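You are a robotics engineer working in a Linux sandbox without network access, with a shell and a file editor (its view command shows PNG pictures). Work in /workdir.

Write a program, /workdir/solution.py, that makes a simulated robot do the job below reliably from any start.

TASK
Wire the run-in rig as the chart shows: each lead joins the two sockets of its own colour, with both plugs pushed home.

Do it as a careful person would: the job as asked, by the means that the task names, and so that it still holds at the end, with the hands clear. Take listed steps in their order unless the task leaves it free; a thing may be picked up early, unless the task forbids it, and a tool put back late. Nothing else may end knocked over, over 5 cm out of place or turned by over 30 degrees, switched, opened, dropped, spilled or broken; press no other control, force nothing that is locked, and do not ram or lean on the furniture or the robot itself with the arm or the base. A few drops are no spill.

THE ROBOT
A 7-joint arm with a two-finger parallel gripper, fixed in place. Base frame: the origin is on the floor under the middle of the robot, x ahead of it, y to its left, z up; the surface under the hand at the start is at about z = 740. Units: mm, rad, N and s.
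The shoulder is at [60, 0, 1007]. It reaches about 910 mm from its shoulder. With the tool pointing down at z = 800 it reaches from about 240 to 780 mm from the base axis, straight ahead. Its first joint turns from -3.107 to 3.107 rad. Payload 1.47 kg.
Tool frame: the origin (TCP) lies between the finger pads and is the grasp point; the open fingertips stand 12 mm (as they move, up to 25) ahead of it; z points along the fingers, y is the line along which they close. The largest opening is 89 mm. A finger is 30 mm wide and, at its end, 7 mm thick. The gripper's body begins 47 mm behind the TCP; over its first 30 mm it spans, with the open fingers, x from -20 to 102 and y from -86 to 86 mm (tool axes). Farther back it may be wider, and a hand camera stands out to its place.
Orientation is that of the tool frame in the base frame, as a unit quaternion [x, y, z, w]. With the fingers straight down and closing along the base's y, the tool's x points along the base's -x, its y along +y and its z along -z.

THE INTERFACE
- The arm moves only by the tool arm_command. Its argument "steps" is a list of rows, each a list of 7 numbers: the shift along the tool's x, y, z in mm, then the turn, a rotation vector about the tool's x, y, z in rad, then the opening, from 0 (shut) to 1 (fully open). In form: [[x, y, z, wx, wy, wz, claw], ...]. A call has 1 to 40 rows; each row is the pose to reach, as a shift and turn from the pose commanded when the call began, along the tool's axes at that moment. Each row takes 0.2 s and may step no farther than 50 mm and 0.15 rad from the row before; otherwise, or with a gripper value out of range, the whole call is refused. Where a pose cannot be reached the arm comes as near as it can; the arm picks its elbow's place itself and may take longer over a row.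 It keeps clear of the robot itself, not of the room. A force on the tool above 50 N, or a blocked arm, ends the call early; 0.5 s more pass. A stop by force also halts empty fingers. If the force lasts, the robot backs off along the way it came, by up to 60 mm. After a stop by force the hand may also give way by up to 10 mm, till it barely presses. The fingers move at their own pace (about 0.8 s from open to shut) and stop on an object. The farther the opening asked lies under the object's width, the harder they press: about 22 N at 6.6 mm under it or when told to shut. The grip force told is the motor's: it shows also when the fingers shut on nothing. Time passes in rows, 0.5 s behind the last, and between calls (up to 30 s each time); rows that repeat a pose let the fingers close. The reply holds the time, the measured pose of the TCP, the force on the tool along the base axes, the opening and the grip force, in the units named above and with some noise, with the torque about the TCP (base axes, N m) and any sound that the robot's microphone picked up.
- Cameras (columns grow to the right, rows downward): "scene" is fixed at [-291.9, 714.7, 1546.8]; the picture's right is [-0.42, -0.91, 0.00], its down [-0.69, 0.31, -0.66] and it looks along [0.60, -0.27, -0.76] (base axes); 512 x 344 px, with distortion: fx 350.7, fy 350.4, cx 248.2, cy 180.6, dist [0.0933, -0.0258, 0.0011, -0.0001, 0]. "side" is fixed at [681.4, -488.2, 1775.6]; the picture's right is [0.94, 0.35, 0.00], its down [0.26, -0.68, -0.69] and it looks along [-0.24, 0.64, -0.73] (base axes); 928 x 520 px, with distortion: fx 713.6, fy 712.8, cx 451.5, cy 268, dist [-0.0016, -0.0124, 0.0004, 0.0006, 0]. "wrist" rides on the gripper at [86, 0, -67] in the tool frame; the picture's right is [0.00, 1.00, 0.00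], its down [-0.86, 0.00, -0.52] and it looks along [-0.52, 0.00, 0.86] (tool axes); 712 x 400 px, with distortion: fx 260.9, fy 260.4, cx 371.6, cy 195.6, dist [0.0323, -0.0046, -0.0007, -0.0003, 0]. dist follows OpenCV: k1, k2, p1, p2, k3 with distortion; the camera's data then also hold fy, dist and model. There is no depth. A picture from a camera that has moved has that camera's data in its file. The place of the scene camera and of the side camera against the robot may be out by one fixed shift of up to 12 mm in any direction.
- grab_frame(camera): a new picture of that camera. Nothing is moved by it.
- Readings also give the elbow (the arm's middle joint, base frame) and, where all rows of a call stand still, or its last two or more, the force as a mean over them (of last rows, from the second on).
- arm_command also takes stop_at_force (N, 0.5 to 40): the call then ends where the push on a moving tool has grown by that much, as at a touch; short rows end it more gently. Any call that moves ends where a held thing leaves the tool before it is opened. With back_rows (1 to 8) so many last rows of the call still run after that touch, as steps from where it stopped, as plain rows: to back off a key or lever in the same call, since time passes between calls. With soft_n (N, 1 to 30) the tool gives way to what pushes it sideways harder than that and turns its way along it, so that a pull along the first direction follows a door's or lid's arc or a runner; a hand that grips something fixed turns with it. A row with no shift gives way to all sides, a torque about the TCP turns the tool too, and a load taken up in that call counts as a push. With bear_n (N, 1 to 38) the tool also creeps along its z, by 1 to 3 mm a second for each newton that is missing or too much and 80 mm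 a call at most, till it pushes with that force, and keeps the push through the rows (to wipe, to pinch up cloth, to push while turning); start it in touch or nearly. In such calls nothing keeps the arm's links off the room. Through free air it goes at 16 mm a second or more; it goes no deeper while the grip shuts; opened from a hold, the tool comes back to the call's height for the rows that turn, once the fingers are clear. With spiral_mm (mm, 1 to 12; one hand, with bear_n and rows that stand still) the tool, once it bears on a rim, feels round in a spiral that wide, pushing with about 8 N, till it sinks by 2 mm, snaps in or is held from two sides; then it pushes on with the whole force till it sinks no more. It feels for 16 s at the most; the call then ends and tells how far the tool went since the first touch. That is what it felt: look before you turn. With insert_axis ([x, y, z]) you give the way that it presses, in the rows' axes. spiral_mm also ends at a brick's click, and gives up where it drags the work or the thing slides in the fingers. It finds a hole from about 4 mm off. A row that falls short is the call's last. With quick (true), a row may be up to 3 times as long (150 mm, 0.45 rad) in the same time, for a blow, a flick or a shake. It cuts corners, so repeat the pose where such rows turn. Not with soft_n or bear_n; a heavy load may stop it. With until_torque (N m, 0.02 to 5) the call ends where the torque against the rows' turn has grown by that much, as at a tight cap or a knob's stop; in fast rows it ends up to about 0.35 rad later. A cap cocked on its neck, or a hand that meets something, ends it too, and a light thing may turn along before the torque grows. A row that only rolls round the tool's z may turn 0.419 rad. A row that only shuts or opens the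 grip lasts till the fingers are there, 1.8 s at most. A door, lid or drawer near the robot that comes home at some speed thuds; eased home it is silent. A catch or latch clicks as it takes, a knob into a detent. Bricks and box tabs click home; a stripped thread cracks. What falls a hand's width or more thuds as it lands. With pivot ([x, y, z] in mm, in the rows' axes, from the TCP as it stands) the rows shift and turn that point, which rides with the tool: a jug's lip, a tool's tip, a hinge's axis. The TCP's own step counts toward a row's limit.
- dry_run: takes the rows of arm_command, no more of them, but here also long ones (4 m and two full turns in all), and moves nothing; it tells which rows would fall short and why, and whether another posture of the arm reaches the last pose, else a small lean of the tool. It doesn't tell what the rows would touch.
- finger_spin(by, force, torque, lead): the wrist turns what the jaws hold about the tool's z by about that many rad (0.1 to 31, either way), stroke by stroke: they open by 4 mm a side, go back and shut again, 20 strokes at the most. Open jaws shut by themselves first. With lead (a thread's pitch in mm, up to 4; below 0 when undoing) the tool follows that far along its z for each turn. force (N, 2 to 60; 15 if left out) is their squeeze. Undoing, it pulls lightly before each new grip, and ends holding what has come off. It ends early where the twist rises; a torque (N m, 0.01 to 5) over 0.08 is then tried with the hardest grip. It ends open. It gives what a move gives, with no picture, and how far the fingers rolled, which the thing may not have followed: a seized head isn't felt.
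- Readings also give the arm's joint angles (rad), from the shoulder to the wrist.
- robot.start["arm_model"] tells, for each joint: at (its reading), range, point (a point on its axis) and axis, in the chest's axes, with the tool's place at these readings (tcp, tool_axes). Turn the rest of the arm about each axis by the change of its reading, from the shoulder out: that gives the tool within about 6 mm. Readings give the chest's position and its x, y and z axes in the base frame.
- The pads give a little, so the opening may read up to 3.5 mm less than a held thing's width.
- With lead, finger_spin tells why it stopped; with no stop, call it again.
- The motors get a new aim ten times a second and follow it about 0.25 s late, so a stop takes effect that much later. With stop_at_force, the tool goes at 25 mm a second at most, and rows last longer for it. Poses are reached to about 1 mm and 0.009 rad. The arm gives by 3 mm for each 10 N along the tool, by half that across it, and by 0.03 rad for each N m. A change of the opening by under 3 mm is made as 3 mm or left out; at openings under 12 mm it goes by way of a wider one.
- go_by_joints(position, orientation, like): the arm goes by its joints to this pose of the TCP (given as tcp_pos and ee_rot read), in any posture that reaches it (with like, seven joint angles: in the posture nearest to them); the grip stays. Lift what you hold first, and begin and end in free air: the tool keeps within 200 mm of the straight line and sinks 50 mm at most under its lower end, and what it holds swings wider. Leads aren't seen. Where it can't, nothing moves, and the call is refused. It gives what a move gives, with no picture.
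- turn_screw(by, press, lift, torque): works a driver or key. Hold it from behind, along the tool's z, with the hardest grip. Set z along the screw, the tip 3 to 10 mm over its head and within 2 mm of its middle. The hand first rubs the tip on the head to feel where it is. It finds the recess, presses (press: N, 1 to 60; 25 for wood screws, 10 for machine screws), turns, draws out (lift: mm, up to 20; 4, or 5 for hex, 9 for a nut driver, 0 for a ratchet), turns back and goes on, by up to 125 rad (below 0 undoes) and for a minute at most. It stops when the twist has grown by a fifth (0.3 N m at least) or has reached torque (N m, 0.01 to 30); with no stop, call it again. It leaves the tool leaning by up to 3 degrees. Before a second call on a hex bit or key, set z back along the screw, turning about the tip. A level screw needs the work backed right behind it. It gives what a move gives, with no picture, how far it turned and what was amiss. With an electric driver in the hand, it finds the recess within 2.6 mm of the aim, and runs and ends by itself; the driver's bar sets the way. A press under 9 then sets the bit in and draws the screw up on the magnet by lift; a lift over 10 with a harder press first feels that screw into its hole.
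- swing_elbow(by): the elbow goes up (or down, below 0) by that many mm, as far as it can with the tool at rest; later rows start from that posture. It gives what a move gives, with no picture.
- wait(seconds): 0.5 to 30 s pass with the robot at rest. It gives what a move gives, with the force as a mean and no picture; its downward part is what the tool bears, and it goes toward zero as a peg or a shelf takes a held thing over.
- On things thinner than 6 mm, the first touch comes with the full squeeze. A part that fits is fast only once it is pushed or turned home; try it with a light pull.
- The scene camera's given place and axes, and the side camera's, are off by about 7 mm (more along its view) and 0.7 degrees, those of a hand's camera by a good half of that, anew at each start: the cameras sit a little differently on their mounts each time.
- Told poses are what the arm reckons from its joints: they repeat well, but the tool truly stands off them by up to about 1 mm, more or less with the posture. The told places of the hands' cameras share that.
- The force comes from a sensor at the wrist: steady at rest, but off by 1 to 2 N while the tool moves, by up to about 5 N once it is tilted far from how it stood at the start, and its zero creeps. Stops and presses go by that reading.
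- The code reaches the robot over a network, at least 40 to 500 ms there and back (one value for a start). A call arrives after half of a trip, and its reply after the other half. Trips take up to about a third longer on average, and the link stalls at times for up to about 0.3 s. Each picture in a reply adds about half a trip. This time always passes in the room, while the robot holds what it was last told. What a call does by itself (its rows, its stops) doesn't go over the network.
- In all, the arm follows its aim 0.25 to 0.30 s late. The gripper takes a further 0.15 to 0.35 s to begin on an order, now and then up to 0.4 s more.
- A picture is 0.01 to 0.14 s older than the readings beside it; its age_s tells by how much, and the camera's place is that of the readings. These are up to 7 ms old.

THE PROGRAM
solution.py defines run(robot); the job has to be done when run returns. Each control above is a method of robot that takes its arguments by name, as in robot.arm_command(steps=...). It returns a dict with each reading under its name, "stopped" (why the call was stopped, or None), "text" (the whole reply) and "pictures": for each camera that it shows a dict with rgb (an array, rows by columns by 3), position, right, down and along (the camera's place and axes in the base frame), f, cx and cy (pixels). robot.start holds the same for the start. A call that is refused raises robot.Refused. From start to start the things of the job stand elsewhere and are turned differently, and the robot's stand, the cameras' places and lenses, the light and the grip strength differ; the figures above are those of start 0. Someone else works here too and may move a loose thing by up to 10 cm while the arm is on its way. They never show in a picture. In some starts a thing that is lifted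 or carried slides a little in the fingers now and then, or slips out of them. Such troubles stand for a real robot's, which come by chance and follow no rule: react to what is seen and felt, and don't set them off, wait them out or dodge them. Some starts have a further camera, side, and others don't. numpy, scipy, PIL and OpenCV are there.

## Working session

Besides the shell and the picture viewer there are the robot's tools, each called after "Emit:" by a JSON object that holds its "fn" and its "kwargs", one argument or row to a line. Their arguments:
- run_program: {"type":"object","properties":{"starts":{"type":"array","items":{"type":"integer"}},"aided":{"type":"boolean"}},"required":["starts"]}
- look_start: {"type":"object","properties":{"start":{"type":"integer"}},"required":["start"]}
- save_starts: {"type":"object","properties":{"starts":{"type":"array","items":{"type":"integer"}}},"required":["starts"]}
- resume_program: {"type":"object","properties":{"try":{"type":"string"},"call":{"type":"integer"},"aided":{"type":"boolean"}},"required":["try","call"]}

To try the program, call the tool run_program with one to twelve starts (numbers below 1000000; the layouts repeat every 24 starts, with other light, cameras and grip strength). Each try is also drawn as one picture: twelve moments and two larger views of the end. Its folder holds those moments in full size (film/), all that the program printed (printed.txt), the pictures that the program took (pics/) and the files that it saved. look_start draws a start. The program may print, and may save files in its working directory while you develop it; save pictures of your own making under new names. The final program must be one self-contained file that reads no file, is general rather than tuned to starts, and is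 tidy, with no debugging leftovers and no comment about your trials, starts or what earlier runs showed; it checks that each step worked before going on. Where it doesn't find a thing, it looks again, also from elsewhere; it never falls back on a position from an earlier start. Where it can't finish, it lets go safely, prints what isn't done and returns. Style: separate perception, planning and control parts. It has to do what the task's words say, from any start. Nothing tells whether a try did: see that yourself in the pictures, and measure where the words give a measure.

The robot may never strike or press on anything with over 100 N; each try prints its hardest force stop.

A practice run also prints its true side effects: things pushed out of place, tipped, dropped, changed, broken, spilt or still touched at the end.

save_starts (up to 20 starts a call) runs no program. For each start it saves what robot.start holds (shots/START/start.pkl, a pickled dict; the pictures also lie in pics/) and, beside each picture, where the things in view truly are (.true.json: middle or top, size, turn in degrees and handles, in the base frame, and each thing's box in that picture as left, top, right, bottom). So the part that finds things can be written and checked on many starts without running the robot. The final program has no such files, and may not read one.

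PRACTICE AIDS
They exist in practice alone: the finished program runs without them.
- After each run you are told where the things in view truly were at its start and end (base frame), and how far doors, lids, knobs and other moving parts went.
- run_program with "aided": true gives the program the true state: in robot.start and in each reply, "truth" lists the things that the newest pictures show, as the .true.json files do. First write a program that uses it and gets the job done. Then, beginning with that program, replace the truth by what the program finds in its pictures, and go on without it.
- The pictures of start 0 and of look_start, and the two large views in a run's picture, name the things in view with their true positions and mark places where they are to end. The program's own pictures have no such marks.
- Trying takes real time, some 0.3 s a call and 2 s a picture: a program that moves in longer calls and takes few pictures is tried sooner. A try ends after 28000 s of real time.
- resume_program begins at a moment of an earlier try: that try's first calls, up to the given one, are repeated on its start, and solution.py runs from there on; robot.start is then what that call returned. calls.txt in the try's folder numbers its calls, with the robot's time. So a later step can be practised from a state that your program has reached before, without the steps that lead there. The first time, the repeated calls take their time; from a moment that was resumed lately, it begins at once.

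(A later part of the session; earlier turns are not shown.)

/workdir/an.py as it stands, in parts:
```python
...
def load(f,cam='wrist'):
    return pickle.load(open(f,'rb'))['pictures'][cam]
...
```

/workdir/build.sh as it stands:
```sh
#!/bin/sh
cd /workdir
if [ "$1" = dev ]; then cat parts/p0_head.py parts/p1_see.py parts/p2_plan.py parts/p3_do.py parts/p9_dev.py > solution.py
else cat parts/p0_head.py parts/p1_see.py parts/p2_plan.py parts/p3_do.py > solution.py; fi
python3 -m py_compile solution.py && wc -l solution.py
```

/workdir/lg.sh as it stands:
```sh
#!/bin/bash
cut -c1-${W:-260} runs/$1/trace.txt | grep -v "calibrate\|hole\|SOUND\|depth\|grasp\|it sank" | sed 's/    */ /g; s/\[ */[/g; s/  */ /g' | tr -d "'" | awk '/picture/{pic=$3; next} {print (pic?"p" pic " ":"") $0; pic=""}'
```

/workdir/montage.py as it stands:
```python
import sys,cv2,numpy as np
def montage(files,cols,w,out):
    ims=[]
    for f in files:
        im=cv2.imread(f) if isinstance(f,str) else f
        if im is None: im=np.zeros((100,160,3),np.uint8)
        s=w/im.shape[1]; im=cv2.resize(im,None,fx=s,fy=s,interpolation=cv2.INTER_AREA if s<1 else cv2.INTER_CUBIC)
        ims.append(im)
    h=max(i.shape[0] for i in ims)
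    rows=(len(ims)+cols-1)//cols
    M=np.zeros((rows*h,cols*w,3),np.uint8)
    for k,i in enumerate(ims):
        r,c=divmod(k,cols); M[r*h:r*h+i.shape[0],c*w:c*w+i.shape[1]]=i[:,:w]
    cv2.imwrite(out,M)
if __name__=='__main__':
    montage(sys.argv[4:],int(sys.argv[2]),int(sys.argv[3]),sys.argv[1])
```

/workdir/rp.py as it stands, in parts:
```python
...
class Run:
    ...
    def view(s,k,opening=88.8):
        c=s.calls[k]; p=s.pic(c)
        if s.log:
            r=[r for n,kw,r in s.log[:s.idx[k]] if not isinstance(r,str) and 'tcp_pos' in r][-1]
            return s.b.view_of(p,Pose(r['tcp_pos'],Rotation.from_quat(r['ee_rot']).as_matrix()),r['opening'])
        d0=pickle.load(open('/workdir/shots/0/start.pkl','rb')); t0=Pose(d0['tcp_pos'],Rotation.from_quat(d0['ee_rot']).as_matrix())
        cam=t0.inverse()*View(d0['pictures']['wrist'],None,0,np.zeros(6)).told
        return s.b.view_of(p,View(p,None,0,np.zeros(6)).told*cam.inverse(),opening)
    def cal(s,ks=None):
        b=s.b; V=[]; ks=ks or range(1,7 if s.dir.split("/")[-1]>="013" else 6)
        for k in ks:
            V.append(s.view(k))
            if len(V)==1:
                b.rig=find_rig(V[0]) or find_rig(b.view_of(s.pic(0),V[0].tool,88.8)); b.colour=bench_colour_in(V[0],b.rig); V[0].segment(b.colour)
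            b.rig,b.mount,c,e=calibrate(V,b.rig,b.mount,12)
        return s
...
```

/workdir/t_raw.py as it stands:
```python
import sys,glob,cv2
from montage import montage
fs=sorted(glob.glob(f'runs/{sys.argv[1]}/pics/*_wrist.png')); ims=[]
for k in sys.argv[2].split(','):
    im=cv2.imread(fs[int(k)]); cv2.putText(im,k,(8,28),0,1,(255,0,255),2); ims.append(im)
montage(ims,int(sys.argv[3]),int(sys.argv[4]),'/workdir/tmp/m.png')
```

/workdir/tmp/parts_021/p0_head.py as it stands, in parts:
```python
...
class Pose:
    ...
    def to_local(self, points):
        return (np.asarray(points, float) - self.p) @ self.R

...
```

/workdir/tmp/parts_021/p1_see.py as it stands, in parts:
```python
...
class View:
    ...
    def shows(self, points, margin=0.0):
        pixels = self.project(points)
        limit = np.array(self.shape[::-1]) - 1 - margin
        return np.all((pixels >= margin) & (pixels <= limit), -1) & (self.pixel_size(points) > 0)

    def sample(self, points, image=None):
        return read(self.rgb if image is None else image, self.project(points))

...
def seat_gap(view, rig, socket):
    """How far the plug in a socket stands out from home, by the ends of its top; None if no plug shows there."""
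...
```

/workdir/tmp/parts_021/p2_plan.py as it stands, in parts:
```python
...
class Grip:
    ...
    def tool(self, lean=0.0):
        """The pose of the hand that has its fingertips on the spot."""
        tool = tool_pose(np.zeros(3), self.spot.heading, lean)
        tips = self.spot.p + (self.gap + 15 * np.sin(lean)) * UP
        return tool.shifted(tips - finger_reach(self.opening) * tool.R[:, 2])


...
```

View /workdir/tmp/m.png

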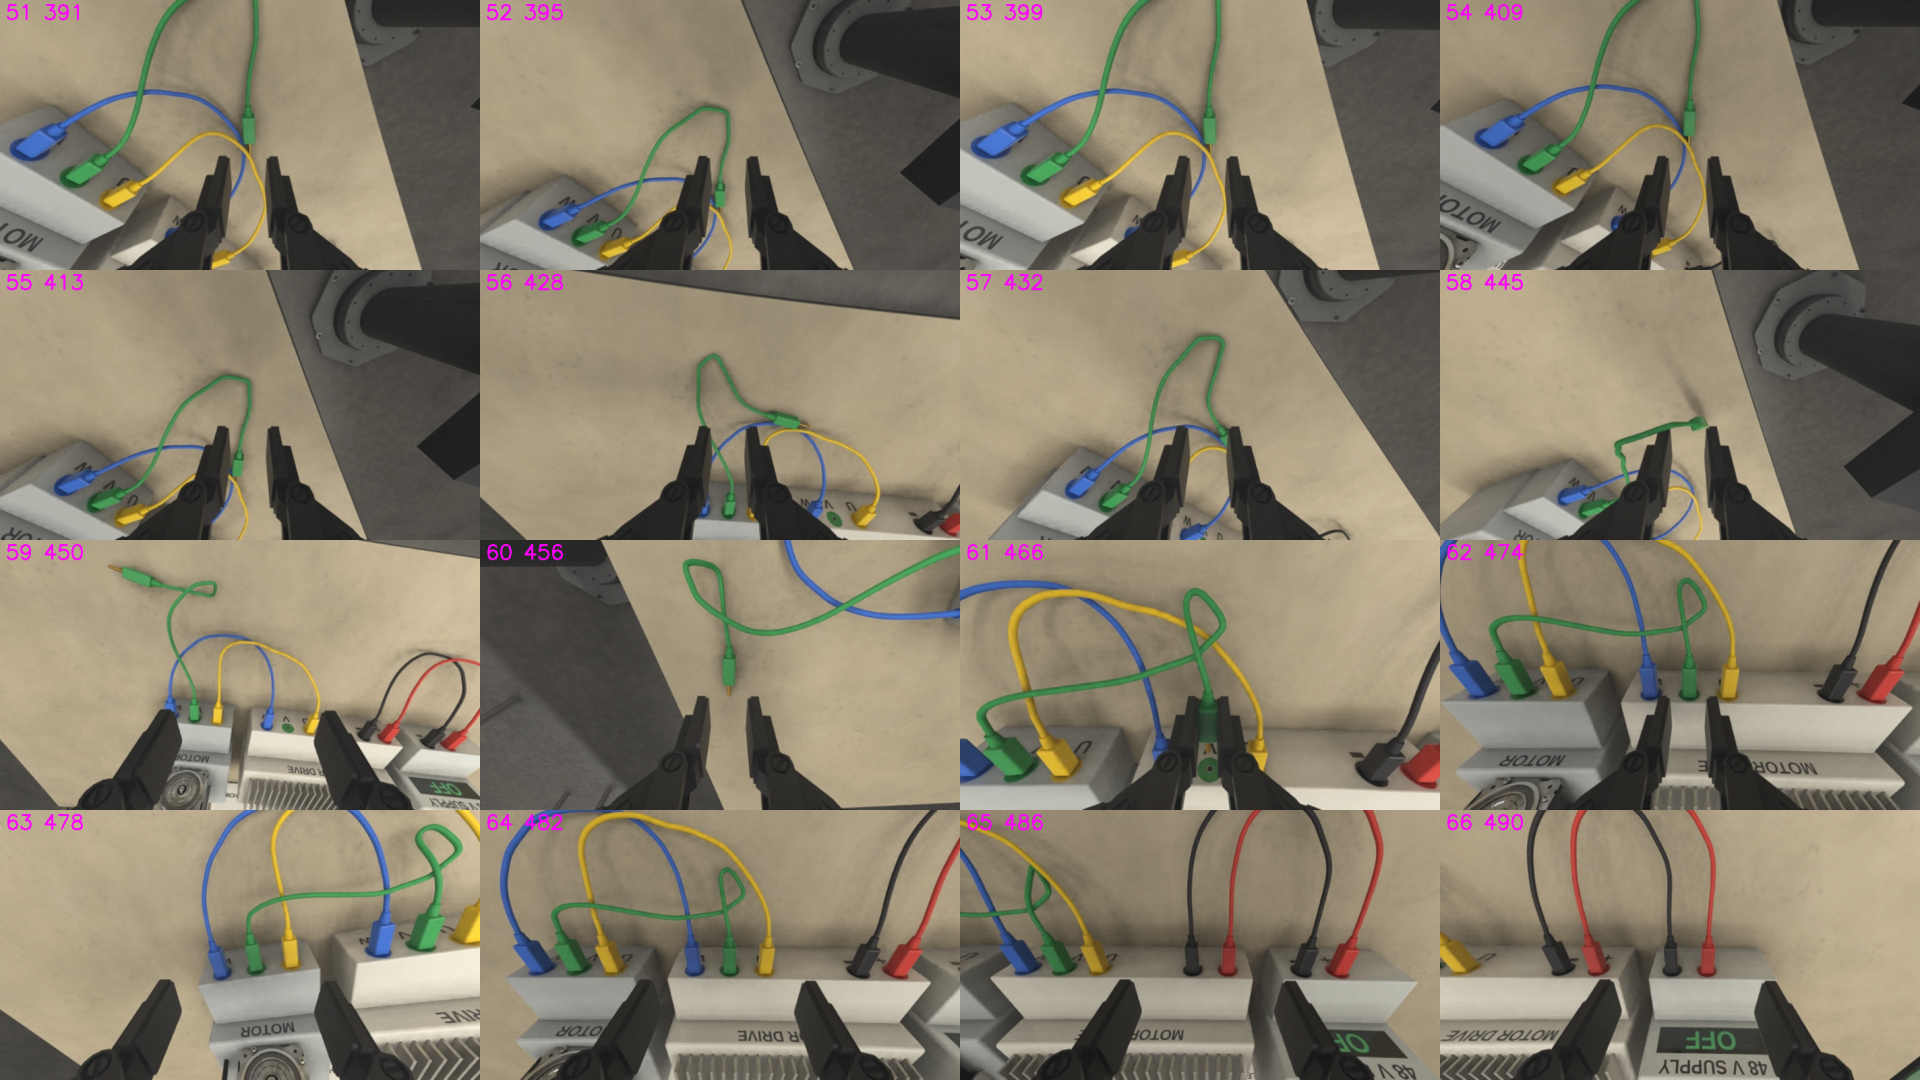

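```bash
cd /workdir && python3 - <<'EOF'
import cv2, glob, numpy as np
fs = sorted(glob.glob('runs/024_start777001/pics/*_wrist.png'))
a = cv2.imread(fs[63])[170:270, 290:470]
b = cv2.imread(fs[64])[160:260, 40:220]
f2 = sorted(glob.glob('runs/021_start121/pics/*_wrist.png'))
c = cv2.imread(f2[-4])[170:270, 290:470]
d = cv2.imread(f2[-3])[160:260, 40:220]
im = np.vstack([np.hstack([a, b]), np.hstack([c, d])])
cv2.imwrite('tmp/m.png', cv2.resize(im, None, fx=4.5, fy=4.5, interpolation=cv2.INTER_CUBIC))
EOF
cat runs/024_start777001/pics/478_wrist.json; cat rp.py | head -50
```

```text
{"position": [509.4, 270.0, 932.2], "right": [-0.5568, 0.8307, -0.0003], "down": [0.7104, 0.4763, 0.5181], "along": [0.4305, 0.2883, -0.8553], "f": 260.9, "cx": 371.6, "cy": 195.6, "fy": 260.4, "dist": [0.0323, -0.0046, -0.0007, -0.0003, 0], "model": "radial", "age_s": 0.028}"""Helpers to look at recorded runs."""
import pickle,sys,re,glob
exec(''.join(open(f'/workdir/parts/{p}.py').read() for p in ('p0_head','p1_see','p2_plan','p3_do')))
from montage import montage
np.set_printoptions(precision=2,suppress=True,linewidth=200)
import json,os
class Run:
    def __init__(s,name):
        s.dir=f'/workdir/runs/{name}'; s.b=Bench()
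        s.calls=[None]+sorted(int(os.path.basename(f).split('_')[0]) for f in glob.glob(s.dir+'/pics/*_wrist.png'))[1:]
        s.log=pickle.load(open(s.dir+'/log.pkl','rb')) if os.path.exists(s.dir+'/log.pkl') else None
        s.idx=[0]+[i for i,(a,_,_) in enumerate(s.log) if a=='grab_frame'] if s.log else None
    def truth(s,k): return s.log[s.idx[k]][2].get('truth',[])
    def pic(s,call):
        f=s.dir+'/pics/%03d_wrist'%call; return dict(json.load(open(f+'.json')),rgb=cv2.imread(f+'.png')[:,:,::-1])
    def view(s,k,opening=88.8):
        c=s.calls[k]; p=s.pic(c)
        if s.log:
            r=[r for n,kw,r in s.log[:s.idx[k]] if not isinstance(r,str) and 'tcp_pos' in r][-1]
            return s.b.view_of(p,Pose(r['tcp_pos'],Rotation.from_quat(r['ee_rot']).as_matrix()),r['opening'])
        d0=pickle.load(open('/workdir/shots/0/start.pkl','rb')); t0=Pose(d0['tcp_pos'],Rotation.from_quat(d0['ee_rot']).as_matrix())
        cam=t0.inverse()*View(d0['pictures']['wrist'],None,0,np.zeros(6)).told
        return s.b.view_of(p,View(p,None,0,np.zeros(6)).told*cam.inverse(),opening)
    def cal(s,ks=None):
        b=s.b; V=[]; ks=ks or range(1,7 if s.dir.split("/")[-1]>="013" else 6)
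        for k in ks:
            V.append(s.view(k))
            if len(V)==1:
                b.rig=find_rig(V[0]) or find_rig(b.view_of(s.pic(0),V[0].tool,88.8)); b.colour=bench_colour_in(V[0],b.rig); V[0].segment(b.colour)
            b.rig,b.mount,c,e=calibrate(V,b.rig,b.mount,12)
        return s
def bgr(v): return v.rgb[:,:,::-1].clip(0,255).astype(np.uint8).copy()
def zoom(v,centre,half,scale,poses=(),text='',img=None):
    u,w=np.round(centre).astype(int); hx,hy=half; u=np.clip(u,hx,v.shape[1]-hx); w=np.clip(w,hy,v.shape[0]-hy)
    im=bgr(v) if img is None else img
    c=cv2.resize(im[w-hy:w+hy,u-hx:u+hx],None,fx=scale,fy=scale,interpolation=cv2.INTER_CUBIC)
    for p in poses:
        for part in PLUG_PARTS: cv2.polylines(c,[cv2.convexHull(((v.project(p.to_base(part))-[u-hx,w-hy]+.5)*scale).astype(np.int32))],True,(255,255,255))
    cv2.putText(c,str(text),(3,16),0,.55,(255,0,255),2); return c
def sheet(run,ks,cols=3,w=530):
    ims=[]
    for k in ks:
        im=bgr(run.view(k)); cv2.putText(im,str(k),(8,28),0,1,(255,0,255),2); ims.append(im)
    montage(ims,cols,w,'/workdir/tmp/m.png')
```

View /workdir/tmp/m.png

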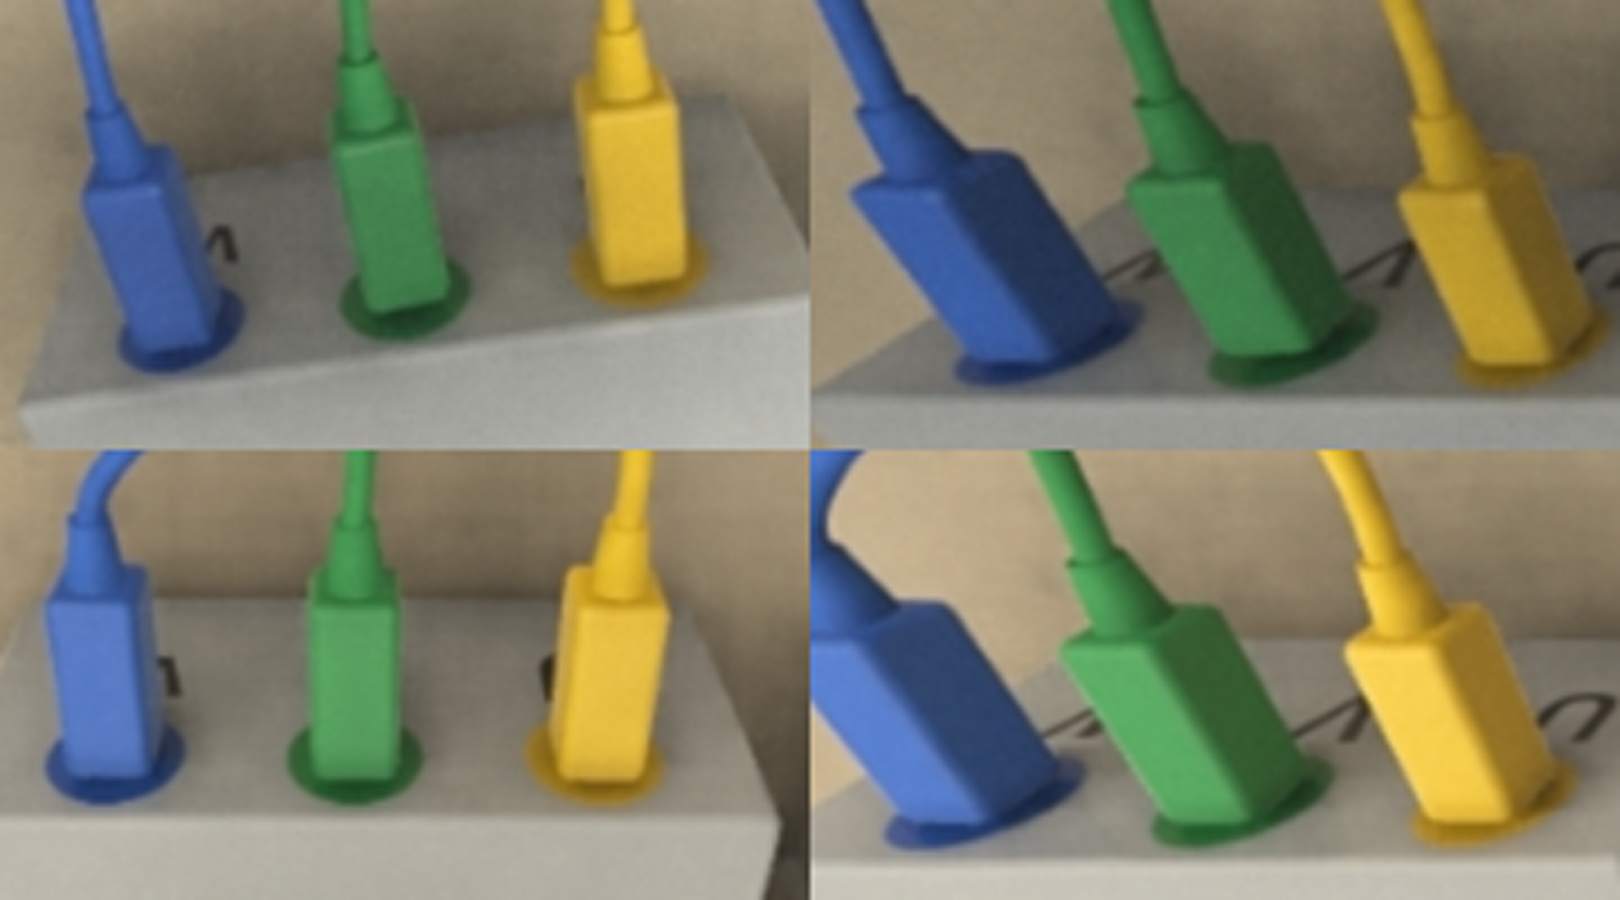

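```bash
cd /workdir && cat > t_gap4.py <<'EOF'
from rp import *
r = Run('024_start777001').cal()
rig = r.b.rig
for k in range(7, len(r.calls) - 1):
    v = r.view(k)
    loc = rig.frame.to_local(v.tool.p)
    out = []
    for s in (7, 8, 9):
        if v.shows(rig.holes[s], 25) and np.linalg.norm(v.camera.p - rig.holes[s]) < 260 and v.sample(rig.holes[s][None], v.hidden.astype(float))[0] < 0.1:
            g = seat_gap(v, rig, s)
            out.append('%d: %s' % (s, None if g is None else round(g, 1)))
    if out: print(k, r.calls[k], loc.round(), out)
EOF
python3 t_gap4.py; grep -h " gap " runs/02[01]_*/trace.txt | awk '{print $4}' | sort -n | uniq -c | awk '{printf "%s:%s ", $2, $1}'
```

```text
7 32 [ -32. -287.  101.] ['7: None', '8: 10.9', '9: 10.7']
8 46 [-71. -84.  71.] ['8: None', '9: None']
9 54 [-30. -83. 116.] ['7: None', '8: None', '9: None']
11 64 [-101. -308.   98.] ['8: None', '9: None']
12 76 [ -61. -241.   66.] ['8: None', '9: 14.1']
13 84 [ -19. -241.  116.] ['7: None', '8: None', '9: 0.2']
15 104 [ -62. -205.   68.] ['7: None', '8: -1.6', '9: None']
16 112 [ -21. -204.  116.] ['7: None', '8: 0.0', '9: 2.3']
18 128 [ -61. -166.   67.] ['7: 13.6', '8: 1.5']
19 136 [ -21. -167.  116.] ['7: 0.0', '8: 1.4', '9: 1.4']
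22 161 [-61.  -9.  67.] ['7: -0.3']
23 169 [-20.  -9. 116.] ['7: -0.2']
41 310 [-191. -174.   97.] ['7: 0.9']
42 325 [-180. -215.  116.] ['9: 0.0']
47 359 [-124. -120.  101.] ['7: 0.3', '8: 1.3']
48 368 [-124. -118.  116.] ['7: 0.4', '8: 1.1']
51 391 [-151. -148.  100.] ['7: 0.7', '8: 2.4', '9: -0.1']
53 399 [-151. -149.  101.] ['7: 0.8', '8: 2.3', '9: 0.2']
54 409 [-151. -149.  116.] ['7: 0.7', '8: 2.4', '9: 0.1']
61 466 [-62. -47.  66.] ['8: 1.8']
62 474 [-19. -46. 116.] ['7: 0.0', '8: 2.6']
63 478 [ -35. -205.  125.] ['7: 0.0', '8: 1.2', '9: 0.5']
64 482 [-35. -46. 125.] ['7: -0.2', '8: 1.9']
-1.3:1 -1.2:1 -1.0:2 -0.8:3 -0.7:2 -0.6:5 -0.5:10 -0.4:13 -0.3:27 -0.2:24 -0.1:36 0.0:49 0.1:43 0.2:37 0.3:37 0.4:13 0.5:9 0.6:3 0.7:2 0.8:1 1.0:1 1.1:1 10.0:1 10.6:1 10.7:1 
```

```bash
cd /workdir && python3 - <<'EOF'
import pickle
L = pickle.load(open('runs/021_start121/log.pkl', 'rb'))
r = [r for n, kw, r in L if n == 'grab_frame'][-3]
for t in r['truth'][:4]: print(t)
EOF
grep -n " gap [0-9] \(0\.[6-9]\|1\.[0-9]\)" runs/01[5-9]_*/trace.txt runs/02[01]_*/trace.txt | cut -c1-90
```

```text
{'name': 'red lead', 'centre': [255.0, 542.0, 773.0], 'corners': [[343.0, 548.0, 786.0], [261.0, 629.0, 786.0], [204.0, 547.0, 766.0], [265.0, 490.0, 766.0]], 'top_z': 786.0}
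{'name': 'red plug', 'centre': [281.0, 649.0, 786.0], 'size': [13.0, 13.0, 60.0], 'yaw': -45.0, 'tilt': 90, 'foot_top_z': [779.0, 793.0]}
{'name': 'red plug', 'centre': [363.0, 568.0, 786.0], 'size': [13.0, 13.0, 60.0], 'yaw': -45.0, 'tilt': 90, 'foot_top_z': [779.0, 793.0]}
{'name': 'black lead', 'centre': [282.0, 516.0, 771.0], 'corners': [[369.0, 522.0, 786.0], [288.0, 603.0, 786.0], [233.0, 522.0, 763.0], [283.0, 466.0, 761.0]], 'top_z': 786.0}
runs/015_start76/trace.txt:364:1003.6    gap 9 0.8
runs/015_start76/trace.txt:371:1018.2    gap 2 1.1
runs/015_start77/trace.txt:113: 356.7    gap 5 0.6
runs/015_start81/trace.txt:231: 635.3    gap 6 1.1
runs/020_start100/trace.txt:200: 741.9    gap 1 0.7
runs/020_start106/trace.txt:204: 617.1    gap 8 0.7
runs/020_start107/trace.txt:226: 724.8    gap 0 1.0
runs/020_start98/trace.txt:215: 724.7    gap 7 0.6
runs/021_start122/trace.txt:219: 722.8    gap 9 1.1
runs/021_start127/trace.txt:292: 948.6    gap 9 0.8
runs/021_start99/trace.txt:35: 121.5    gap 8 0.6
runs/021_start99/trace.txt:52: 179.2    gap 7 0.6
```

```bash
cd /workdir && python3 t_raw.py 024_start777001 14,15,16,17,18,19 3 620; sed -n 90,128p runs/024_start777001/calls.txt | paste -sd'|'
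```

```text
90 228.8 s arm_command|91 228.9 s grab_frame|92 236.6 s arm_command|93 238.4 s arm_command|94 239.8 s arm_command|95 239.8 s grab_frame|96 243.3 s arm_command|97 246.1 s arm_command|98 247.2 s arm_command|99 248.6 s arm_command|100 249.9 s arm_command|101 251.6 s arm_command|102 253.4 s arm_command|103 257.4 s arm_command|104 266.3 s arm_command|105 266.4 s grab_frame|106 268.7 s arm_command|107 271.3 s arm_command|108 273.7 s arm_command|109 274.7 s arm_command|110 276.5 s arm_command|111 279.0 s arm_command|112 279.1 s grab_frame|113 287.5 s arm_command|114 288.7 s arm_command|115 294.8 s go_by_joints|116 295.8 s arm_command|117 297.2 s arm_command|118 297.3 s grab_frame|119 308.0 s arm_command|120 309.0 s arm_command|121 315.4 s go_by_joints|122 316.4 s arm_command|123 317.8 s arm_command|124 317.9 s grab_frame|125 321.0 s arm_command|126 323.8 s arm_command|127 324.8 s arm_command|128 326.2 s arm_command
```

View /workdir/tmp/m.png

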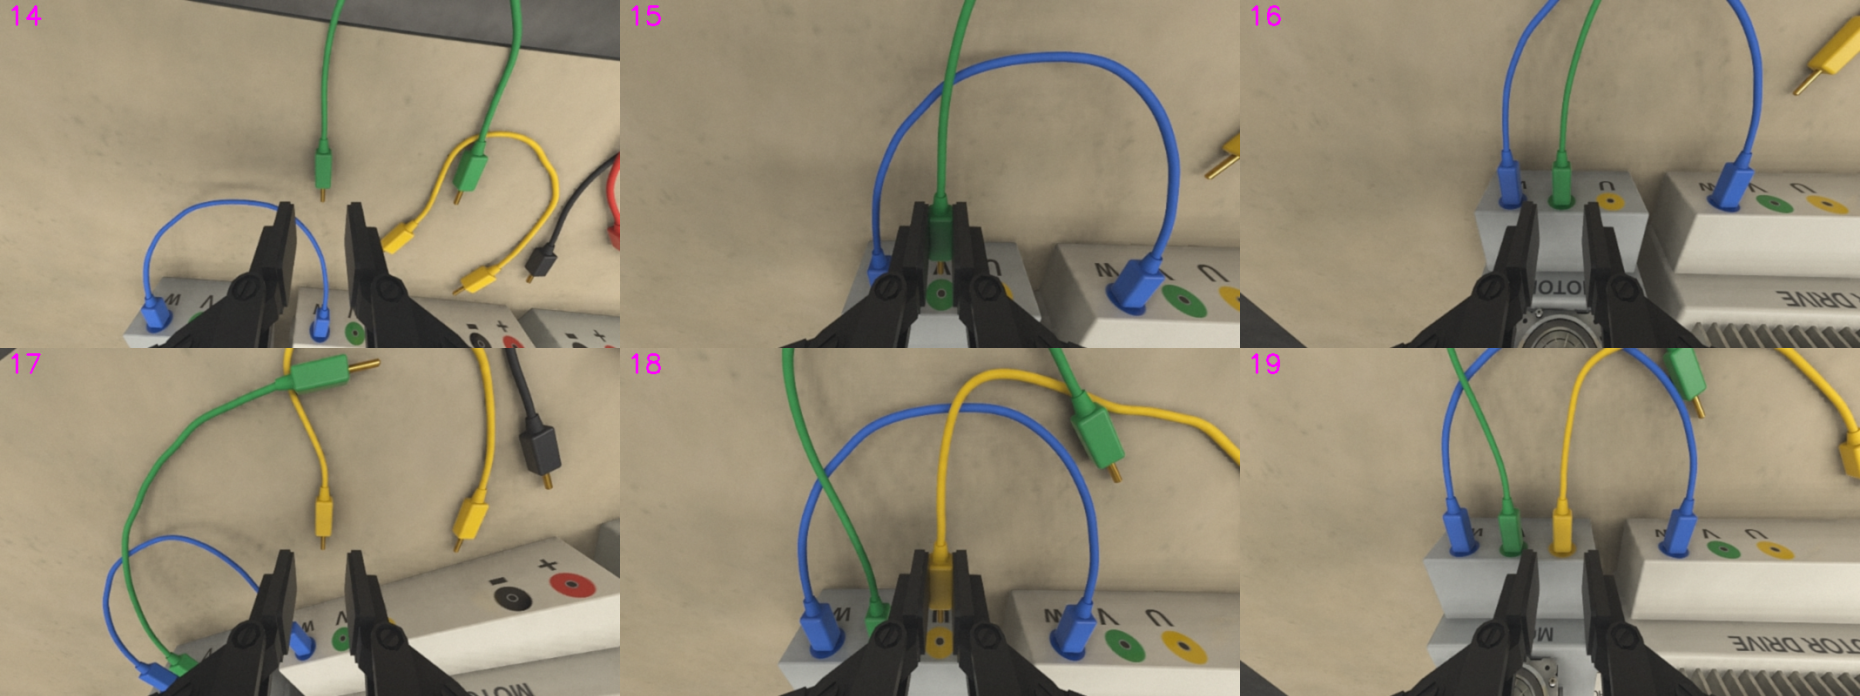

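```bash
cd /workdir && ./build.sh dev
```

```text
1816 solution.py
```

Emit:
{"fn": "run_program", "kwargs": {
  "starts": [777001,145,169,193],
  "aided": true
}}

```text
start 777001: the program ran to its end; ended at 970 s after 410 calls; force stops 0; side effects: none; picture: runs/025_start777001/film.png
truly, at the start (base frame, mm): red lead middle [175.0, 447.0, 744.0]; red plug middle [116.0, 553.0, 746.0], turned 1.0 degrees; red plug middle [236.0, 531.0, 746.0], turned 2.0 degrees; black lead middle [206.0, 475.0, 743.0]; black plug middle [211.0, 588.0, 746.0], turned -34.0 degrees; black plug middle [306.0, 522.0, 746.0], turned -33.0 degrees; yellow lead middle [307.0, 411.0, 743.0]; yellow plug middle [368.0, 513.0, 746.0], turned -70.0 degrees; yellow plug middle [407.0, 403.0, 746.0], turned -70.0 degrees; green lead middle [308.0, 260.0, 742.0]; green plug middle [323.0, 371.0, 747.0], turned -39.0 degrees; green plug middle [413.0, 299.0, 746.0], turned -39.0 degrees; blue lead middle [579.0, 188.0, 743.0]; blue plug middle [658.0, 267.0, 746.0], turned -76.0 degrees; blue plug middle [686.0, 154.0, 746.0], turned -76.0 degrees
truly, at the end (base frame, mm): red lead middle [255.0, 542.0, 772.0]; red plug middle [281.0, 649.0, 786.0], turned -45.0 degrees; red plug middle [362.0, 568.0, 786.0], turned -45.0 degrees; black lead middle [282.0, 516.0, 770.0]; black plug middle [307.0, 623.0, 786.0], turned -45.0 degrees; black plug middle [389.0, 542.0, 786.0], turned -45.0 degrees; yellow lead middle [461.0, 344.0, 774.0]; yellow plug middle [458.0, 472.0, 786.0], turned -45.0 degrees; yellow plug middle [570.0, 361.0, 786.0], turned -45.0 degrees; green lead middle [471.0, 332.0, 778.0]; green plug middle [484.0, 446.0, 786.0],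 turned -45.0 degrees; green plug middle [596.0, 335.0, 786.0], turned -45.0 degrees; blue lead middle [494.0, 334.0, 786.0]; blue plug middle [510.0, 420.0, 786.0], turned -44.0 degrees; blue plug middle [622.0, 308.0, 786.0], turned -45.0 degrees
Trying again: a blue plug is not where it was seen
Trying again: a green plug is not where it was seen
All ten plugs are home.

start 145: the program ran to its end; ended at 1202 s after 488 calls; force stops 0; side effects: none; picture: runs/025_start145/film.png
truly, at the start (base frame, mm): red lead middle [175.0, 447.0, 744.0]; red plug middle [116.0, 553.0, 746.0], turned 1.0 degrees; red plug middle [236.0, 531.0, 746.0], turned 2.0 degrees; black lead middle [206.0, 475.0, 743.0]; black plug middle [211.0, 588.0, 746.0], turned -34.0 degrees; black plug middle [306.0, 522.0, 746.0], turned -33.0 degrees; yellow lead middle [307.0, 411.0, 743.0]; yellow plug middle [368.0, 513.0, 746.0], turned -70.0 degrees; yellow plug middle [407.0, 403.0, 746.0], turned -70.0 degrees; green lead middle [308.0, 260.0, 742.0]; green plug middle [323.0, 371.0, 747.0], turned -39.0 degrees; green plug middle [413.0, 299.0, 746.0], turned -39.0 degrees; blue lead middle [579.0, 188.0, 743.0]; blue plug middle [658.0, 267.0, 746.0], turned -76.0 degrees; blue plug middle [686.0, 154.0, 746.0], turned -76.0 degrees
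truly, at the end (base frame, mm): red lead middle [255.0, 542.0, 773.0]; red plug middle [281.0, 649.0, 786.0], turned -45.0 degrees; red plug middle [362.0, 568.0, 786.0], turned -45.0 degrees; black lead middle [281.0, 516.0, 771.0]; black plug middle [307.0, 623.0, 786.0], turned -45.0 degrees; black plug middle [389.0, 542.0, 786.0], turned -45.0 degrees; yellow lead middle [463.0, 346.0, 770.0]; yellow plug middle [458.0, 473.0, 786.0], turned -45.0 degrees; yellow plug middle [570.0, 361.0, 786.0], turned -45.0 degrees; green lead middle [479.0, 324.0, 770.0]; green plug middle [484.0, 446.0, 786.0], turned -45.0 degrees; green plug middle [596.0, 335.0, 786.0], turned -45.0 degrees; blue lead middle [501.0, 304.0, 771.0]; blue plug middle [510.0, 420.0, 786.0], turned -45.0 degrees; blue plug middle [622.0, 309.0, 786.0], turned -45.0 degrees
Trying again: a blue plug is not where it was seen
Trying again: a plug slipped out of the fingers
All ten plugs are home.

start 169: the program ran to its end; ended at 867 s after 356 calls; force stops 0; side effects: none; picture: runs/025_start169/film.png
truly, at the start (base frame, mm): red lead middle [175.0, 447.0, 744.0]; red plug middle [116.0, 553.0, 746.0], turned 1.0 degrees; red plug middle [236.0, 531.0, 746.0], turned 2.0 degrees; black lead middle [206.0, 475.0, 743.0]; black plug middle [211.0, 588.0, 746.0], turned -34.0 degrees; black plug middle [306.0, 522.0, 746.0], turned -33.0 degrees; yellow lead middle [307.0, 411.0, 743.0]; yellow plug middle [368.0, 513.0, 746.0], turned -70.0 degrees; yellow plug middle [407.0, 403.0, 746.0], turned -70.0 degrees; green lead middle [308.0, 260.0, 742.0]; green plug middle [323.0, 371.0, 747.0], turned -39.0 degrees; green plug middle [413.0, 299.0, 746.0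], turned -39.0 degrees; blue lead middle [579.0, 188.0, 743.0]; blue plug middle [658.0, 267.0, 746.0], turned -76.0 degrees; blue plug middle [686.0, 154.0, 746.0], turned -76.0 degrees
truly, at the end (base frame, mm): red lead middle [255.0, 542.0, 773.0]; red plug middle [281.0, 649.0, 786.0], turned -45.0 degrees; red plug middle [362.0, 568.0, 786.0], turned -45.0 degrees; black lead middle [281.0, 516.0, 771.0]; black plug middle [307.0, 623.0, 786.0], turned -45.0 degrees; black plug middle [389.0, 542.0, 786.0], turned -45.0 degrees; yellow lead middle [461.0, 346.0, 769.0]; yellow plug middle [458.0, 472.0, 786.0], turned -45.0 degrees; yellow plug middle [570.0, 361.0, 786.0], turned -45.0 degrees; green lead middle [471.0, 338.0, 774.0]; green plug middle [484.0, 446.0, 786.0], turned -45.0 degrees; green plug middle [596.0, 335.0, 786.0], turned -45.0 degrees; blue lead middle [504.0, 302.0, 766.0]; blue plug middle [510.0, 420.0, 786.0], turned -45.0 degrees; blue plug middle [622.0, 309.0, 786.0], turned -45.0 degrees
Trying again: a blue plug is not where it was seen
Trying again: a green plug is not where it was seen
All ten plugs are home.

start 193: the program ran to its end; ended at 770 s after 324 calls; force stops 0; side effects: none; picture: runs/025_start193/film.png
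truly, at the start (base frame, mm): red lead middle [175.0, 447.0, 744.0]; red plug middle [116.0, 553.0, 746.0], turned 1.0 degrees; red plug middle [236.0, 531.0, 746.0], turned 2.0 degrees; black lead middle [206.0, 475.0, 743.0]; black plug middle [211.0, 588.0, 746.0], turned -34.0 degrees; black plug middle [306.0, 522.0, 746.0], turned -33.0 degrees; yellow lead middle [307.0, 411.0, 743.0]; yellow plug middle [368.0, 513.0, 746.0], turned -70.0 degrees; yellow plug middle [407.0, 403.0, 746.0], turned -70.0 degrees; green lead middle [308.0, 260.0, 742.0]; green plug middle [323.0, 371.0, 747.0], turned -39.0 degrees; green plug middle [413.0, 299.0, 746.0], turned -39.0 degrees; blue lead middle [579.0, 188.0, 743.0]; blue plug middle [658.0, 267.0, 746.0], turned -76.0 degrees; blue plug middle [686.0, 154.0, 746.0], turned -76.0 degrees
truly, at the end (base frame, mm): red lead middle [255.0, 542.0, 772.0]; red plug middle [281.0, 649.0, 786.0], turned -45.0 degrees; red plug middle [362.0, 568.0, 786.0], turned -45.0 degrees; black lead middle [281.0, 516.0, 770.0]; black plug middle [307.0, 623.0, 786.0], turned -45.0 degrees; black plug middle [389.0, 542.0, 786.0], turned -45.0 degrees; yellow lead middle [464.0, 347.0, 791.0]; yellow plug middle [458.0, 473.0, 786.0], turned -45.0 degrees; yellow plug middle [570.0, 361.0, 786.0], turned -45.0 degrees; green lead middle [474.0, 327.0, 780.0]; green plug middle [484.0, 446.0, 786.0], turned -45.0 degrees; green plug middle [596.0, 335.0, 786.0], turned -45.0 degrees; blue lead middle [507.0, 336.0, 817.0]; blue plug middle [510.0, 419.0, 786.0], turned -44.0 degrees; blue plug middle [622.0, 308.0, 786.0], turned -45.0 degrees
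Trying again: a blue plug is not where it was seen
Trying again: a green plug is not where it was seen
All ten plugs are home.
```

```bash
cd /workdir && cat > t_moved.py <<'EOF'
import pickle, glob, sys, numpy as np
for d in sorted(glob.glob('runs/0[12][0-9]_*')):
    try: L = pickle.load(open(d + '/log.pkl', 'rb'))
    except Exception: continue
    homes = {}
    for i, (n, kw, r) in enumerate(L):
        if not isinstance(r, dict) or n != 'grab_frame': continue
        for t in r.get('truth') or []:
            if 'plug' in t['name'] and abs(t['centre'][2] - 786) <= 1:
                c = np.array(t['centre']); key = (t['name'], round((c[0] - c[1]) / 40))
                near = [k for k in homes if k[0] == t['name'] and abs(homes[k][0][1][0] - homes[k][0][1][1] - c[0] + c[1]) < 6]
                homes.setdefault(near[0] if near else key, []).append((i, c, r['t'], t.get('yaw')))
    for k, h in homes.items():
        s = np.array([c[0] + c[1] for _, c, _, _ in h]); j = np.argmax(s >= s.max() - 0)
        if s[j:].min() < s.max() - 1 and len(h) > 2:
            print(d, k[0], [(i, t, int(x - s.max()), y) for (i, c, t, y), x in zip(h, s)])
EOF
python3 t_moved.py | cut -c1-700
```

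```text
Traceback (most recent call last):
  File "/workdir/t_moved.py", line 12, in <module>
    homes.setdefault(near[0] if near else key, []).append((i, c, r['t'], t.get('yaw')))
                                                                 ~^^^^^
KeyError: 't'
```

```bash
cd /workdir && for r in 145 777001; do echo == $r; W=170 ./lg.sh 025_start$r | grep -v "pin \|gap \|loose\|shut 12\|by joints" | tail -n +2; done | head -150
```

```text
== 145
 39.7 pick (body, set 8, 26.0, 1.5, lean 0, direct, , 0.0 0.0 0.5, [-0. 2.9])
 84.2 pick (body, set 8, 26.0, 5.3, lean 0, direct, , 1.0 1.0 1.0, [-0. 2.9])
 119.1 MOVE (blue, [-16.4 -295.7 6.8] h-32, 0.99, 6) [red>bla]
 119.1 pick (body, set 8, 26.0, 1.5, lean 22, direct, , 0.5 2.4 2.5, [-0.4 3. ])
 131.2 pick (body, set 8, 26.0, 1.5, lean 22, direct, , 0.0 1.9 2.0, [-0.4 3. ])
 171.3 MOVE (blue, [-77.3 -394.3 7. ] h-30, 0.73, 9) [red>bla]
 171.3 pick (body, set 8, 26.0, 1.5, lean 0, direct, , 0.0 0.0 0.0, [-0.2 3. ])
 185.8 SETBACK a blue plug is not where it was seen
 185.8 MOVE (blue, [-99.2 -314.4 7.6] h-62, 0.99, 9) [red>bla]
 185.8 pick (body, set 8, 26.0, 1.5, lean 0, direct, , 0.0 0.0 1.0, [-0. -2.5])
 203.9 pick (body, set 8, 26.0, 1.5, lean 0, direct, , 0.0 0.0 0.5, [-0. -2.5])
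 237.3 MOVE (yellow, [-98. -21.1 7.6] h-25, 0.98, 7) [red>bla]
 237.3 pick (body, set 8, 26.0, 1.5, lean 0, direct, , 0.0 0.0 0.2, [-0. -2.6])
 248.2 pick (body, set 8, 26.0, 1.5, lean 0, direct, , 0.0 0.0 0.2, [-0. -2.6])
 285.2 MOVE (yellow, [-55.2 56.4 6.7] h42, 0.98, 4) [red>bla]
 285.2 pick (body, set 8, 26.0, 1.5, lean 0, direct, , 0.0 0.0 0.6, [-0. 2.6])
 306.8 pick (body, set 8, 26.0, 1.5, lean 0, direct, , 0.0 0.0 0.1, [-0. 2.6])
p21  329.1 NO BODY
 331.9 set down [-100. 0. 6.5] h0
 347.4 MOVE (black, [-85.5 132.5 6.6] h11, 0.96, 3) [gre>yel, red>bla]
 347.4 pick (body, set 8, 26.0, 1.5, lean 0, direct, , 0.0 0.0 0.5, [-0.5 3. ])
 359.9 pick (body, set 8, 26.0, 1.5, lean 0, direct, , 0.0 0.0 0.5, [-0.5 3. ])
 392.6 MOVE (red, [-127.5 188.6 7. ] h47, 0.99, 2) [gre>yel]
 392.6 pick (body, set 8, 26.0, 1.5, lean 0, direct, , 0.0 0.0 0.5, [-0. 2.8])
 406.7 pick (body, set 8, 26.0, 1.5, lean 0, direct, , 0.0 0.0 0.5, [-0. 2.8])
 440.6 MOVE (black, [-106.2 246. 7.2] h11, 0.70, 1) [gre>yel]
 440.6 pick (body, set 8, 26.0, 1.5, lean 0, direct, , 0.0 0.0 0.5, [-0. -2.8])
 461.4 pick (body, set 8, 26.0, 1.5, lean 0, direct, , 0.0 0.0 0.6, [0.3 -3. ])
 463.9 pick (body, set 8, 26.0, 1.5, lean 0, direct, , 0.0 0.0 0.1, [0.3 -3. ])
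 497.2 MOVE (red, [-197.2 288.7 6.9] h45, 0.69, 0) [gre>yel]
 497.2 pick (body, set 8, 26.0, 1.5, lean 0, direct, , 0.0 0.0 0.1, [0.4 -3. ])
 509.4 pick (body, set 8, 26.0, 1.5, lean 0, STAGE, , 0.0 0.0 4.5, [-0. 2.5])
 529.2 pick (body, set 8, 26.0, 1.5, lean 0, STAGE, , 0.0 0.0 3.5, [-0. 2.5])
 545.5 set down [-160. 260. 6.5] h30
 562.6 MOVE (red, [-158.9 262.4 6.7] h53, 0.99, 0) [gre>yel]
 562.6 pick (body, set 8, 26.0, 1.5, lean 0, direct, , 0.0 0.0 0.9, [0.8 -3. ])
 581.2 pick (body, set 8, 26.0, 1.5, lean 0, direct, , 0.0 0.0 0.4, [0.9 -3. ])
 618.7 MOVE (green, [-110.1 -92.9 6.7] h30, 0.99, 5) [gre>yel]
 618.7 pick (body, set 8, 26.0, 5.3, lean 0, direct, , 5.5 5.5 6.1, [-0. 2.5])
 635.8 pick (body, set 8, 26.0, 5.3, lean 0, direct, , 5.5 5.5 5.6, [-0. 2.6])
 656.3 shut 14.4 True force 28.5
 657.6 STOP call 263 force [2.3, 2.0, 0.9] 3.2
 663.0 SETBACK a plug slipped out of the fingers
 663.0 MOVE (green, [-117.1 -84.5 6.5] h35, 0.99, 5) [gre>yel]
 663.0 pick (body, set 8, 26.0, 5.3, lean 0, direct, , 5.7 5.7 5.8, [-0. 2.5])
 667.4 pick (body, set 8, 26.0, 5.3, lean 0, direct, , 5.7 5.7 5.8, [-0. 2.5])
 700.0 MOVE (yellow, [-84. 12.6 7.2] h26, 0.98, 4) []
 700.0 pick (body, set 8, 26.0, 1.5, lean 0, direct, , 0.0 0.0 0.1, [-0. 2.8])
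 709.5 pick (body, set 8, 26.0, 1.5, lean 0, direct, , 0.0 0.0 0.1, [-0. 2.8])
p45  731.7 NO BODY
 734.4 set down [-100. 0. 6.5] h0
 751.7 MOVE (yellow, [-86.9 15.3 6.7] h18, 0.99, 4) []
 751.7 pick (body, set 8, 26.0, 1.5, lean 0, direct, , 0.0 0.0 0.1, [-0. 3.])
 755.5 pick (body, set 8, 26.0, 1.5, lean 0, direct, , 0.0 0.0 0.1, [-0. 3.])
 773.0 shut 13.1 True force 27.6
p48  780.6 NO BODY
 783.4 set down [-100. 0. 6.5] h0
 800.0 MOVE (yellow, [-96.1 4.6 6.7] h12, 0.98, 4) []
 800.0 pick (body, set 8, 26.0, 1.5, lean 0, direct, , 0.0 0.0 0.1, [-0.1 3. ])
 803.0 pick (body, set 8, 26.0, 1.5, lean 0, direct, , 0.0 0.0 0.1, [-0.1 3. ])
p51  826.1 NO BODY
 828.7 set down [-100. 0. 6.5] h0
 845.0 MOVE (yellow, [-94.4 6.7 6.6] h11, 0.98, 4) []
 845.0 pick (body, set 8, 26.0, 1.5, lean 0, direct, , 0.0 0.0 0.1, [-0.1 3. ])
 848.9 pick (body, set 8, 26.0, 1.5, lean 0, direct, , 0.0 0.0 0.1, [-0.1 3. ])
p54  872.5 NO BODY
 875.3 set down [-100. 0. 6.5] h0
 892.2 MOVE (yellow, [-94.1 6.9 6.6] h10, 0.98, 4) []
 892.2 pick (body, set 8, 26.0, 1.5, lean 0, direct, , 0.0 0.0 0.1, [-0.2 3. ])
 896.2 pick (body, set 8, 26.0, 1.5, lean 0, direct, , 0.0 0.0 0.1, [-0.2 3. ])
 911.3 shut 13.1 True force 28.1
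p57  919.1 NO BODY
 921.8 set down [-100. 0. 6.5] h0
 938.2 MOVE (yellow, [-96.8 4.9 6.7] h8, 0.98, 4) []
 938.2 pick (body, set 8, 26.0, 1.5, lean 0, direct, , 0.0 0.0 0.1, [-0.2 3. ])
 941.6 pick (body, set 8, 26.0, 1.5, lean 0, direct, , 0.0 0.0 0.1, [-0.3 3. ])
p60  964.2 NO BODY
 967.0 set down [-100. 0. 6.5] h0
 984.7 MOVE (yellow, [-96.7 4.5 6.7] h8, 0.98, 4) []
 984.7 pick (body, set 8, 26.0, 1.5, lean 0, direct, , 0.0 0.0 0.1, [-0.2 3. ])
 988.5 pick (body, set 8, 26.0, 1.5, lean 0, direct, , 0.0 0.0 0.1, [-0.3 3. ])
p63 1009.4 NO BODY
1012.1 set down [-100. 0. 6.5] h0
1022.7 STOP call 410 force [-0.1, 0.0, 0.3] 12.8
1028.6 MOVE (yellow, [-97.6 4.6 6.6] h7, 0.97, 4) []
1028.6 pick (body, set 8, 26.0, 1.5, lean 0, direct, , 0.0 0.0 0.2, [-0.3 3. ])
1032.1 pick (body, set 8, 26.0, 1.5, lean 0, direct, , 0.0 0.0 0.2, [-0.3 3. ])
p66 1052.8 NO BODY
1055.5 set down [-100. 0. 6.5] h0
1072.5 MOVE (yellow, [-98. 4.3 6.7] h7, 0.97, 4) []
1072.5 pick (body, set 8, 26.0, 1.5, lean 0, direct, , 0.0 0.0 0.2, [-0.3 3. ])
1076.5 pick (body, set 8, 26.0, 1.5, lean 0, direct, , 0.0 0.0 0.2, [-0.3 3. ])
p69 1098.2 NO BODY
1100.9 set down [-100. 0. 6.5] h0
1117.7 MOVE (yellow, [-96.9 3.6 6.7] h7, 0.98, 4) []
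1117.7 pick (body, set 8, 26.0, 1.5, lean 0, direct, , 0.0 0.0 0.2, [-0.3 3. ])
1121.0 pick (body, set 8, 26.0, 1.5, lean 0, direct, , 0.0 0.0 0.2, [-0.3 3. ])
1136.2 shut 13.1 True force 27.6
1156.0 MOVE None []
== 777001
 38.9 pick (body, set 8, 26.0, 1.5, lean 22, direct, , 0.0 1.9 1.9, [-0.1 -2.9])
 75.0 pick (body, set 8, 26.0, 1.5, lean 22, direct, , 0.0 1.9 1.9, [-0.1 -2.9])
 114.8 MOVE (blue, [-78. -394.2 7. ] h-30, 0.73, 9) [gre>yel, red>bla]
 114.8 pick (body, set 8, 26.0, 1.5, lean 0, direct, , 0.0 0.0 0.5, [0.3 -3. ])
 128.9 SETBACK a blue plug is not where it was seen
 128.9 MOVE (blue, [-99.2 -314.5 7.6] h-61, 0.99, 9) [gre>yel, red>bla]
 128.9 pick (body, set 8, 26.0, 1.5, lean 0, direct, , 0.0 0.0 0.5, [-0. -2.5])
 140.0 pick (body, set 8, 26.0, 1.5, lean 0, direct, , 0.0 0.0 0.5, [-0. -2.5])
 173.7 MOVE (green, [-167.3 -100.2 6.8] h7, 0.98, 8) [gre>yel, red>bla]
 173.7 pick (body, set 8, 26.0, 1.5, lean 0, direct, , 1.1 1.1 1.6, [-0. 2.9])
 191.3 pick (body, set 8, 26.0, 1.5, lean 0, direct, , 0.0 0.0 0.0, [-0. 2.9])
 227.8 MOVE (yellow, [-97.9 -21.1 7.5] h-25, 0.99, 7) [red>bla]
 227.8 pick (body, set 8, 26.0, 1.5, lean 0, direct, , 0.0 0.0 0.7, [-1.1 3. ])
 240.0 pick (body, set 8, 26.0, 1.5, lean 0, direct, , 0.0 0.0 0.7, [-1.2 3. ])
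 277.3 MOVE (yellow, [-48.9 83.5 7.1] h-25, 0.74, 4) [red>bla]
 277.3 pick (body, set 8, 26.0, 1.5, lean 0, direct, , 0.0 0.0 0.5, [-0. -2.5])
 295.9 pick (body, set 8, 26.0, 1.5, lean 0, direct, , 0.0 0.0 1.1, [-0. 2.7])
 315.0 pick (body, set 8, 26.0, 1.5, lean 0, direct, , 0.0 0.0 0.1, [-0. 2.6])
 349.3 MOVE (green, [-180.3 14.9 6.9] h6, 0.73, 5) [red>bla]
 349.3 pick (body, set 8, 26.0, 5.3, lean 0, direct, , 1.0 1.0 1.2, [-0.5 3. ])
 362.4 REFUSED go_by_joints it found no way there; nothing moved
 374.5 SETBACK a green plug is not where it was seen
 374.5 MOVE (black, [-85.5 131.4 7.5] h12, 0.75, 3) [red>bla]
 374.5 pick (body, set 8, 26.0, 1.5, lean 0, direct, , 0.0 0.0 0.5, [0. -3.])
 388.6 pick (body, set 8, 26.0, 1.5, lean 0, direct, , 0.0 0.0 0.0, [0. -3.])
 401.2 shut 13.1 True force 28.2
 421.3 MOVE (red, [-127.5 188.4 7. ] h47, 0.99, 2) []
 421.3 pick (body, set 8, 26.0, 1.5, lean 0, direct, , 0.0 0.0 0.4, [0.9 -3. ])
 435.9 pick (body, set 8, 26.0, 1.5, lean 0, direct, , 0.0 0.0 0.4, [0.9 -3. ])
 470.4 MOVE (black, [-106.1 246.3 6.8] h11, 0.72, 1) []
 470.4 pick (body, set 8, 26.0, 1.5, lean 0, direct, , 0.0 0.0 0.0, [-0. -2.8])
 482.5 pick (body, set 8, 26.0, 1.5, lean 0, direct, , 0.0 0.0 0.6, [0.3 -3. ])
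 485.4 pick (body, set 8, 26.0, 1.5, lean 0, direct, , 0.0 0.0 0.1, [0.3 -3. ])
 502.5 shut 13.1 True force 28.3
 520.1 SPIRAL
 527.4 MOVE (red, [-197.3 288.7 7. ] h45, 0.71, 0) []
 527.4 pick (body, set 8, 26.0, 1.5, lean 0, direct, , 0.0 0.0 0.1, [0.5 -3. ])
 536.9 pick (body, set 8, 26.0, 1.5, lean 0, STAGE, , 0.0 0.0 4.5, [-0. 2.5])
 554.9 pick (body, set 8, 26.0, 1.5, lean 0, STAGE, , 0.0 0.0 3.5, [-0. 2.5])
 570.7 set down [-160. 260. 6.5] h30
 588.7 MOVE (red, [-159.1 262.2 6.8] h53, 0.99, 0) []
 588.7 pick (body, set 8, 26.0, 1.5, lean 0, direct, , 0.0 0.0 0.9, [0.8 -3. ])
 607.2 pick (body, set 8, 26.0, 1.5, lean 0, direct, , 0.0 0.0 0.4, [0.8 -3. ])
 645.9 MOVE (green, [-100.7 -88.3 6.5] h36, 0.97, 5) []
 645.9 pick (body, set 8, 21.0, 5.3, lean 0, direct, , 5.8 6.2 6.8, [-0. 2.5])
 661.7 pick (body, set 8, 26.0, 5.3, lean 0, direct, , 5.8 5.8 5.8, [-0. 2.5])
p42  683.4 NO BODY
 686.2 STOP call 282 force [4.8, -2.1, -1.1] 13.1
 686.2 set down [-180. -100. 6.5] h0
```

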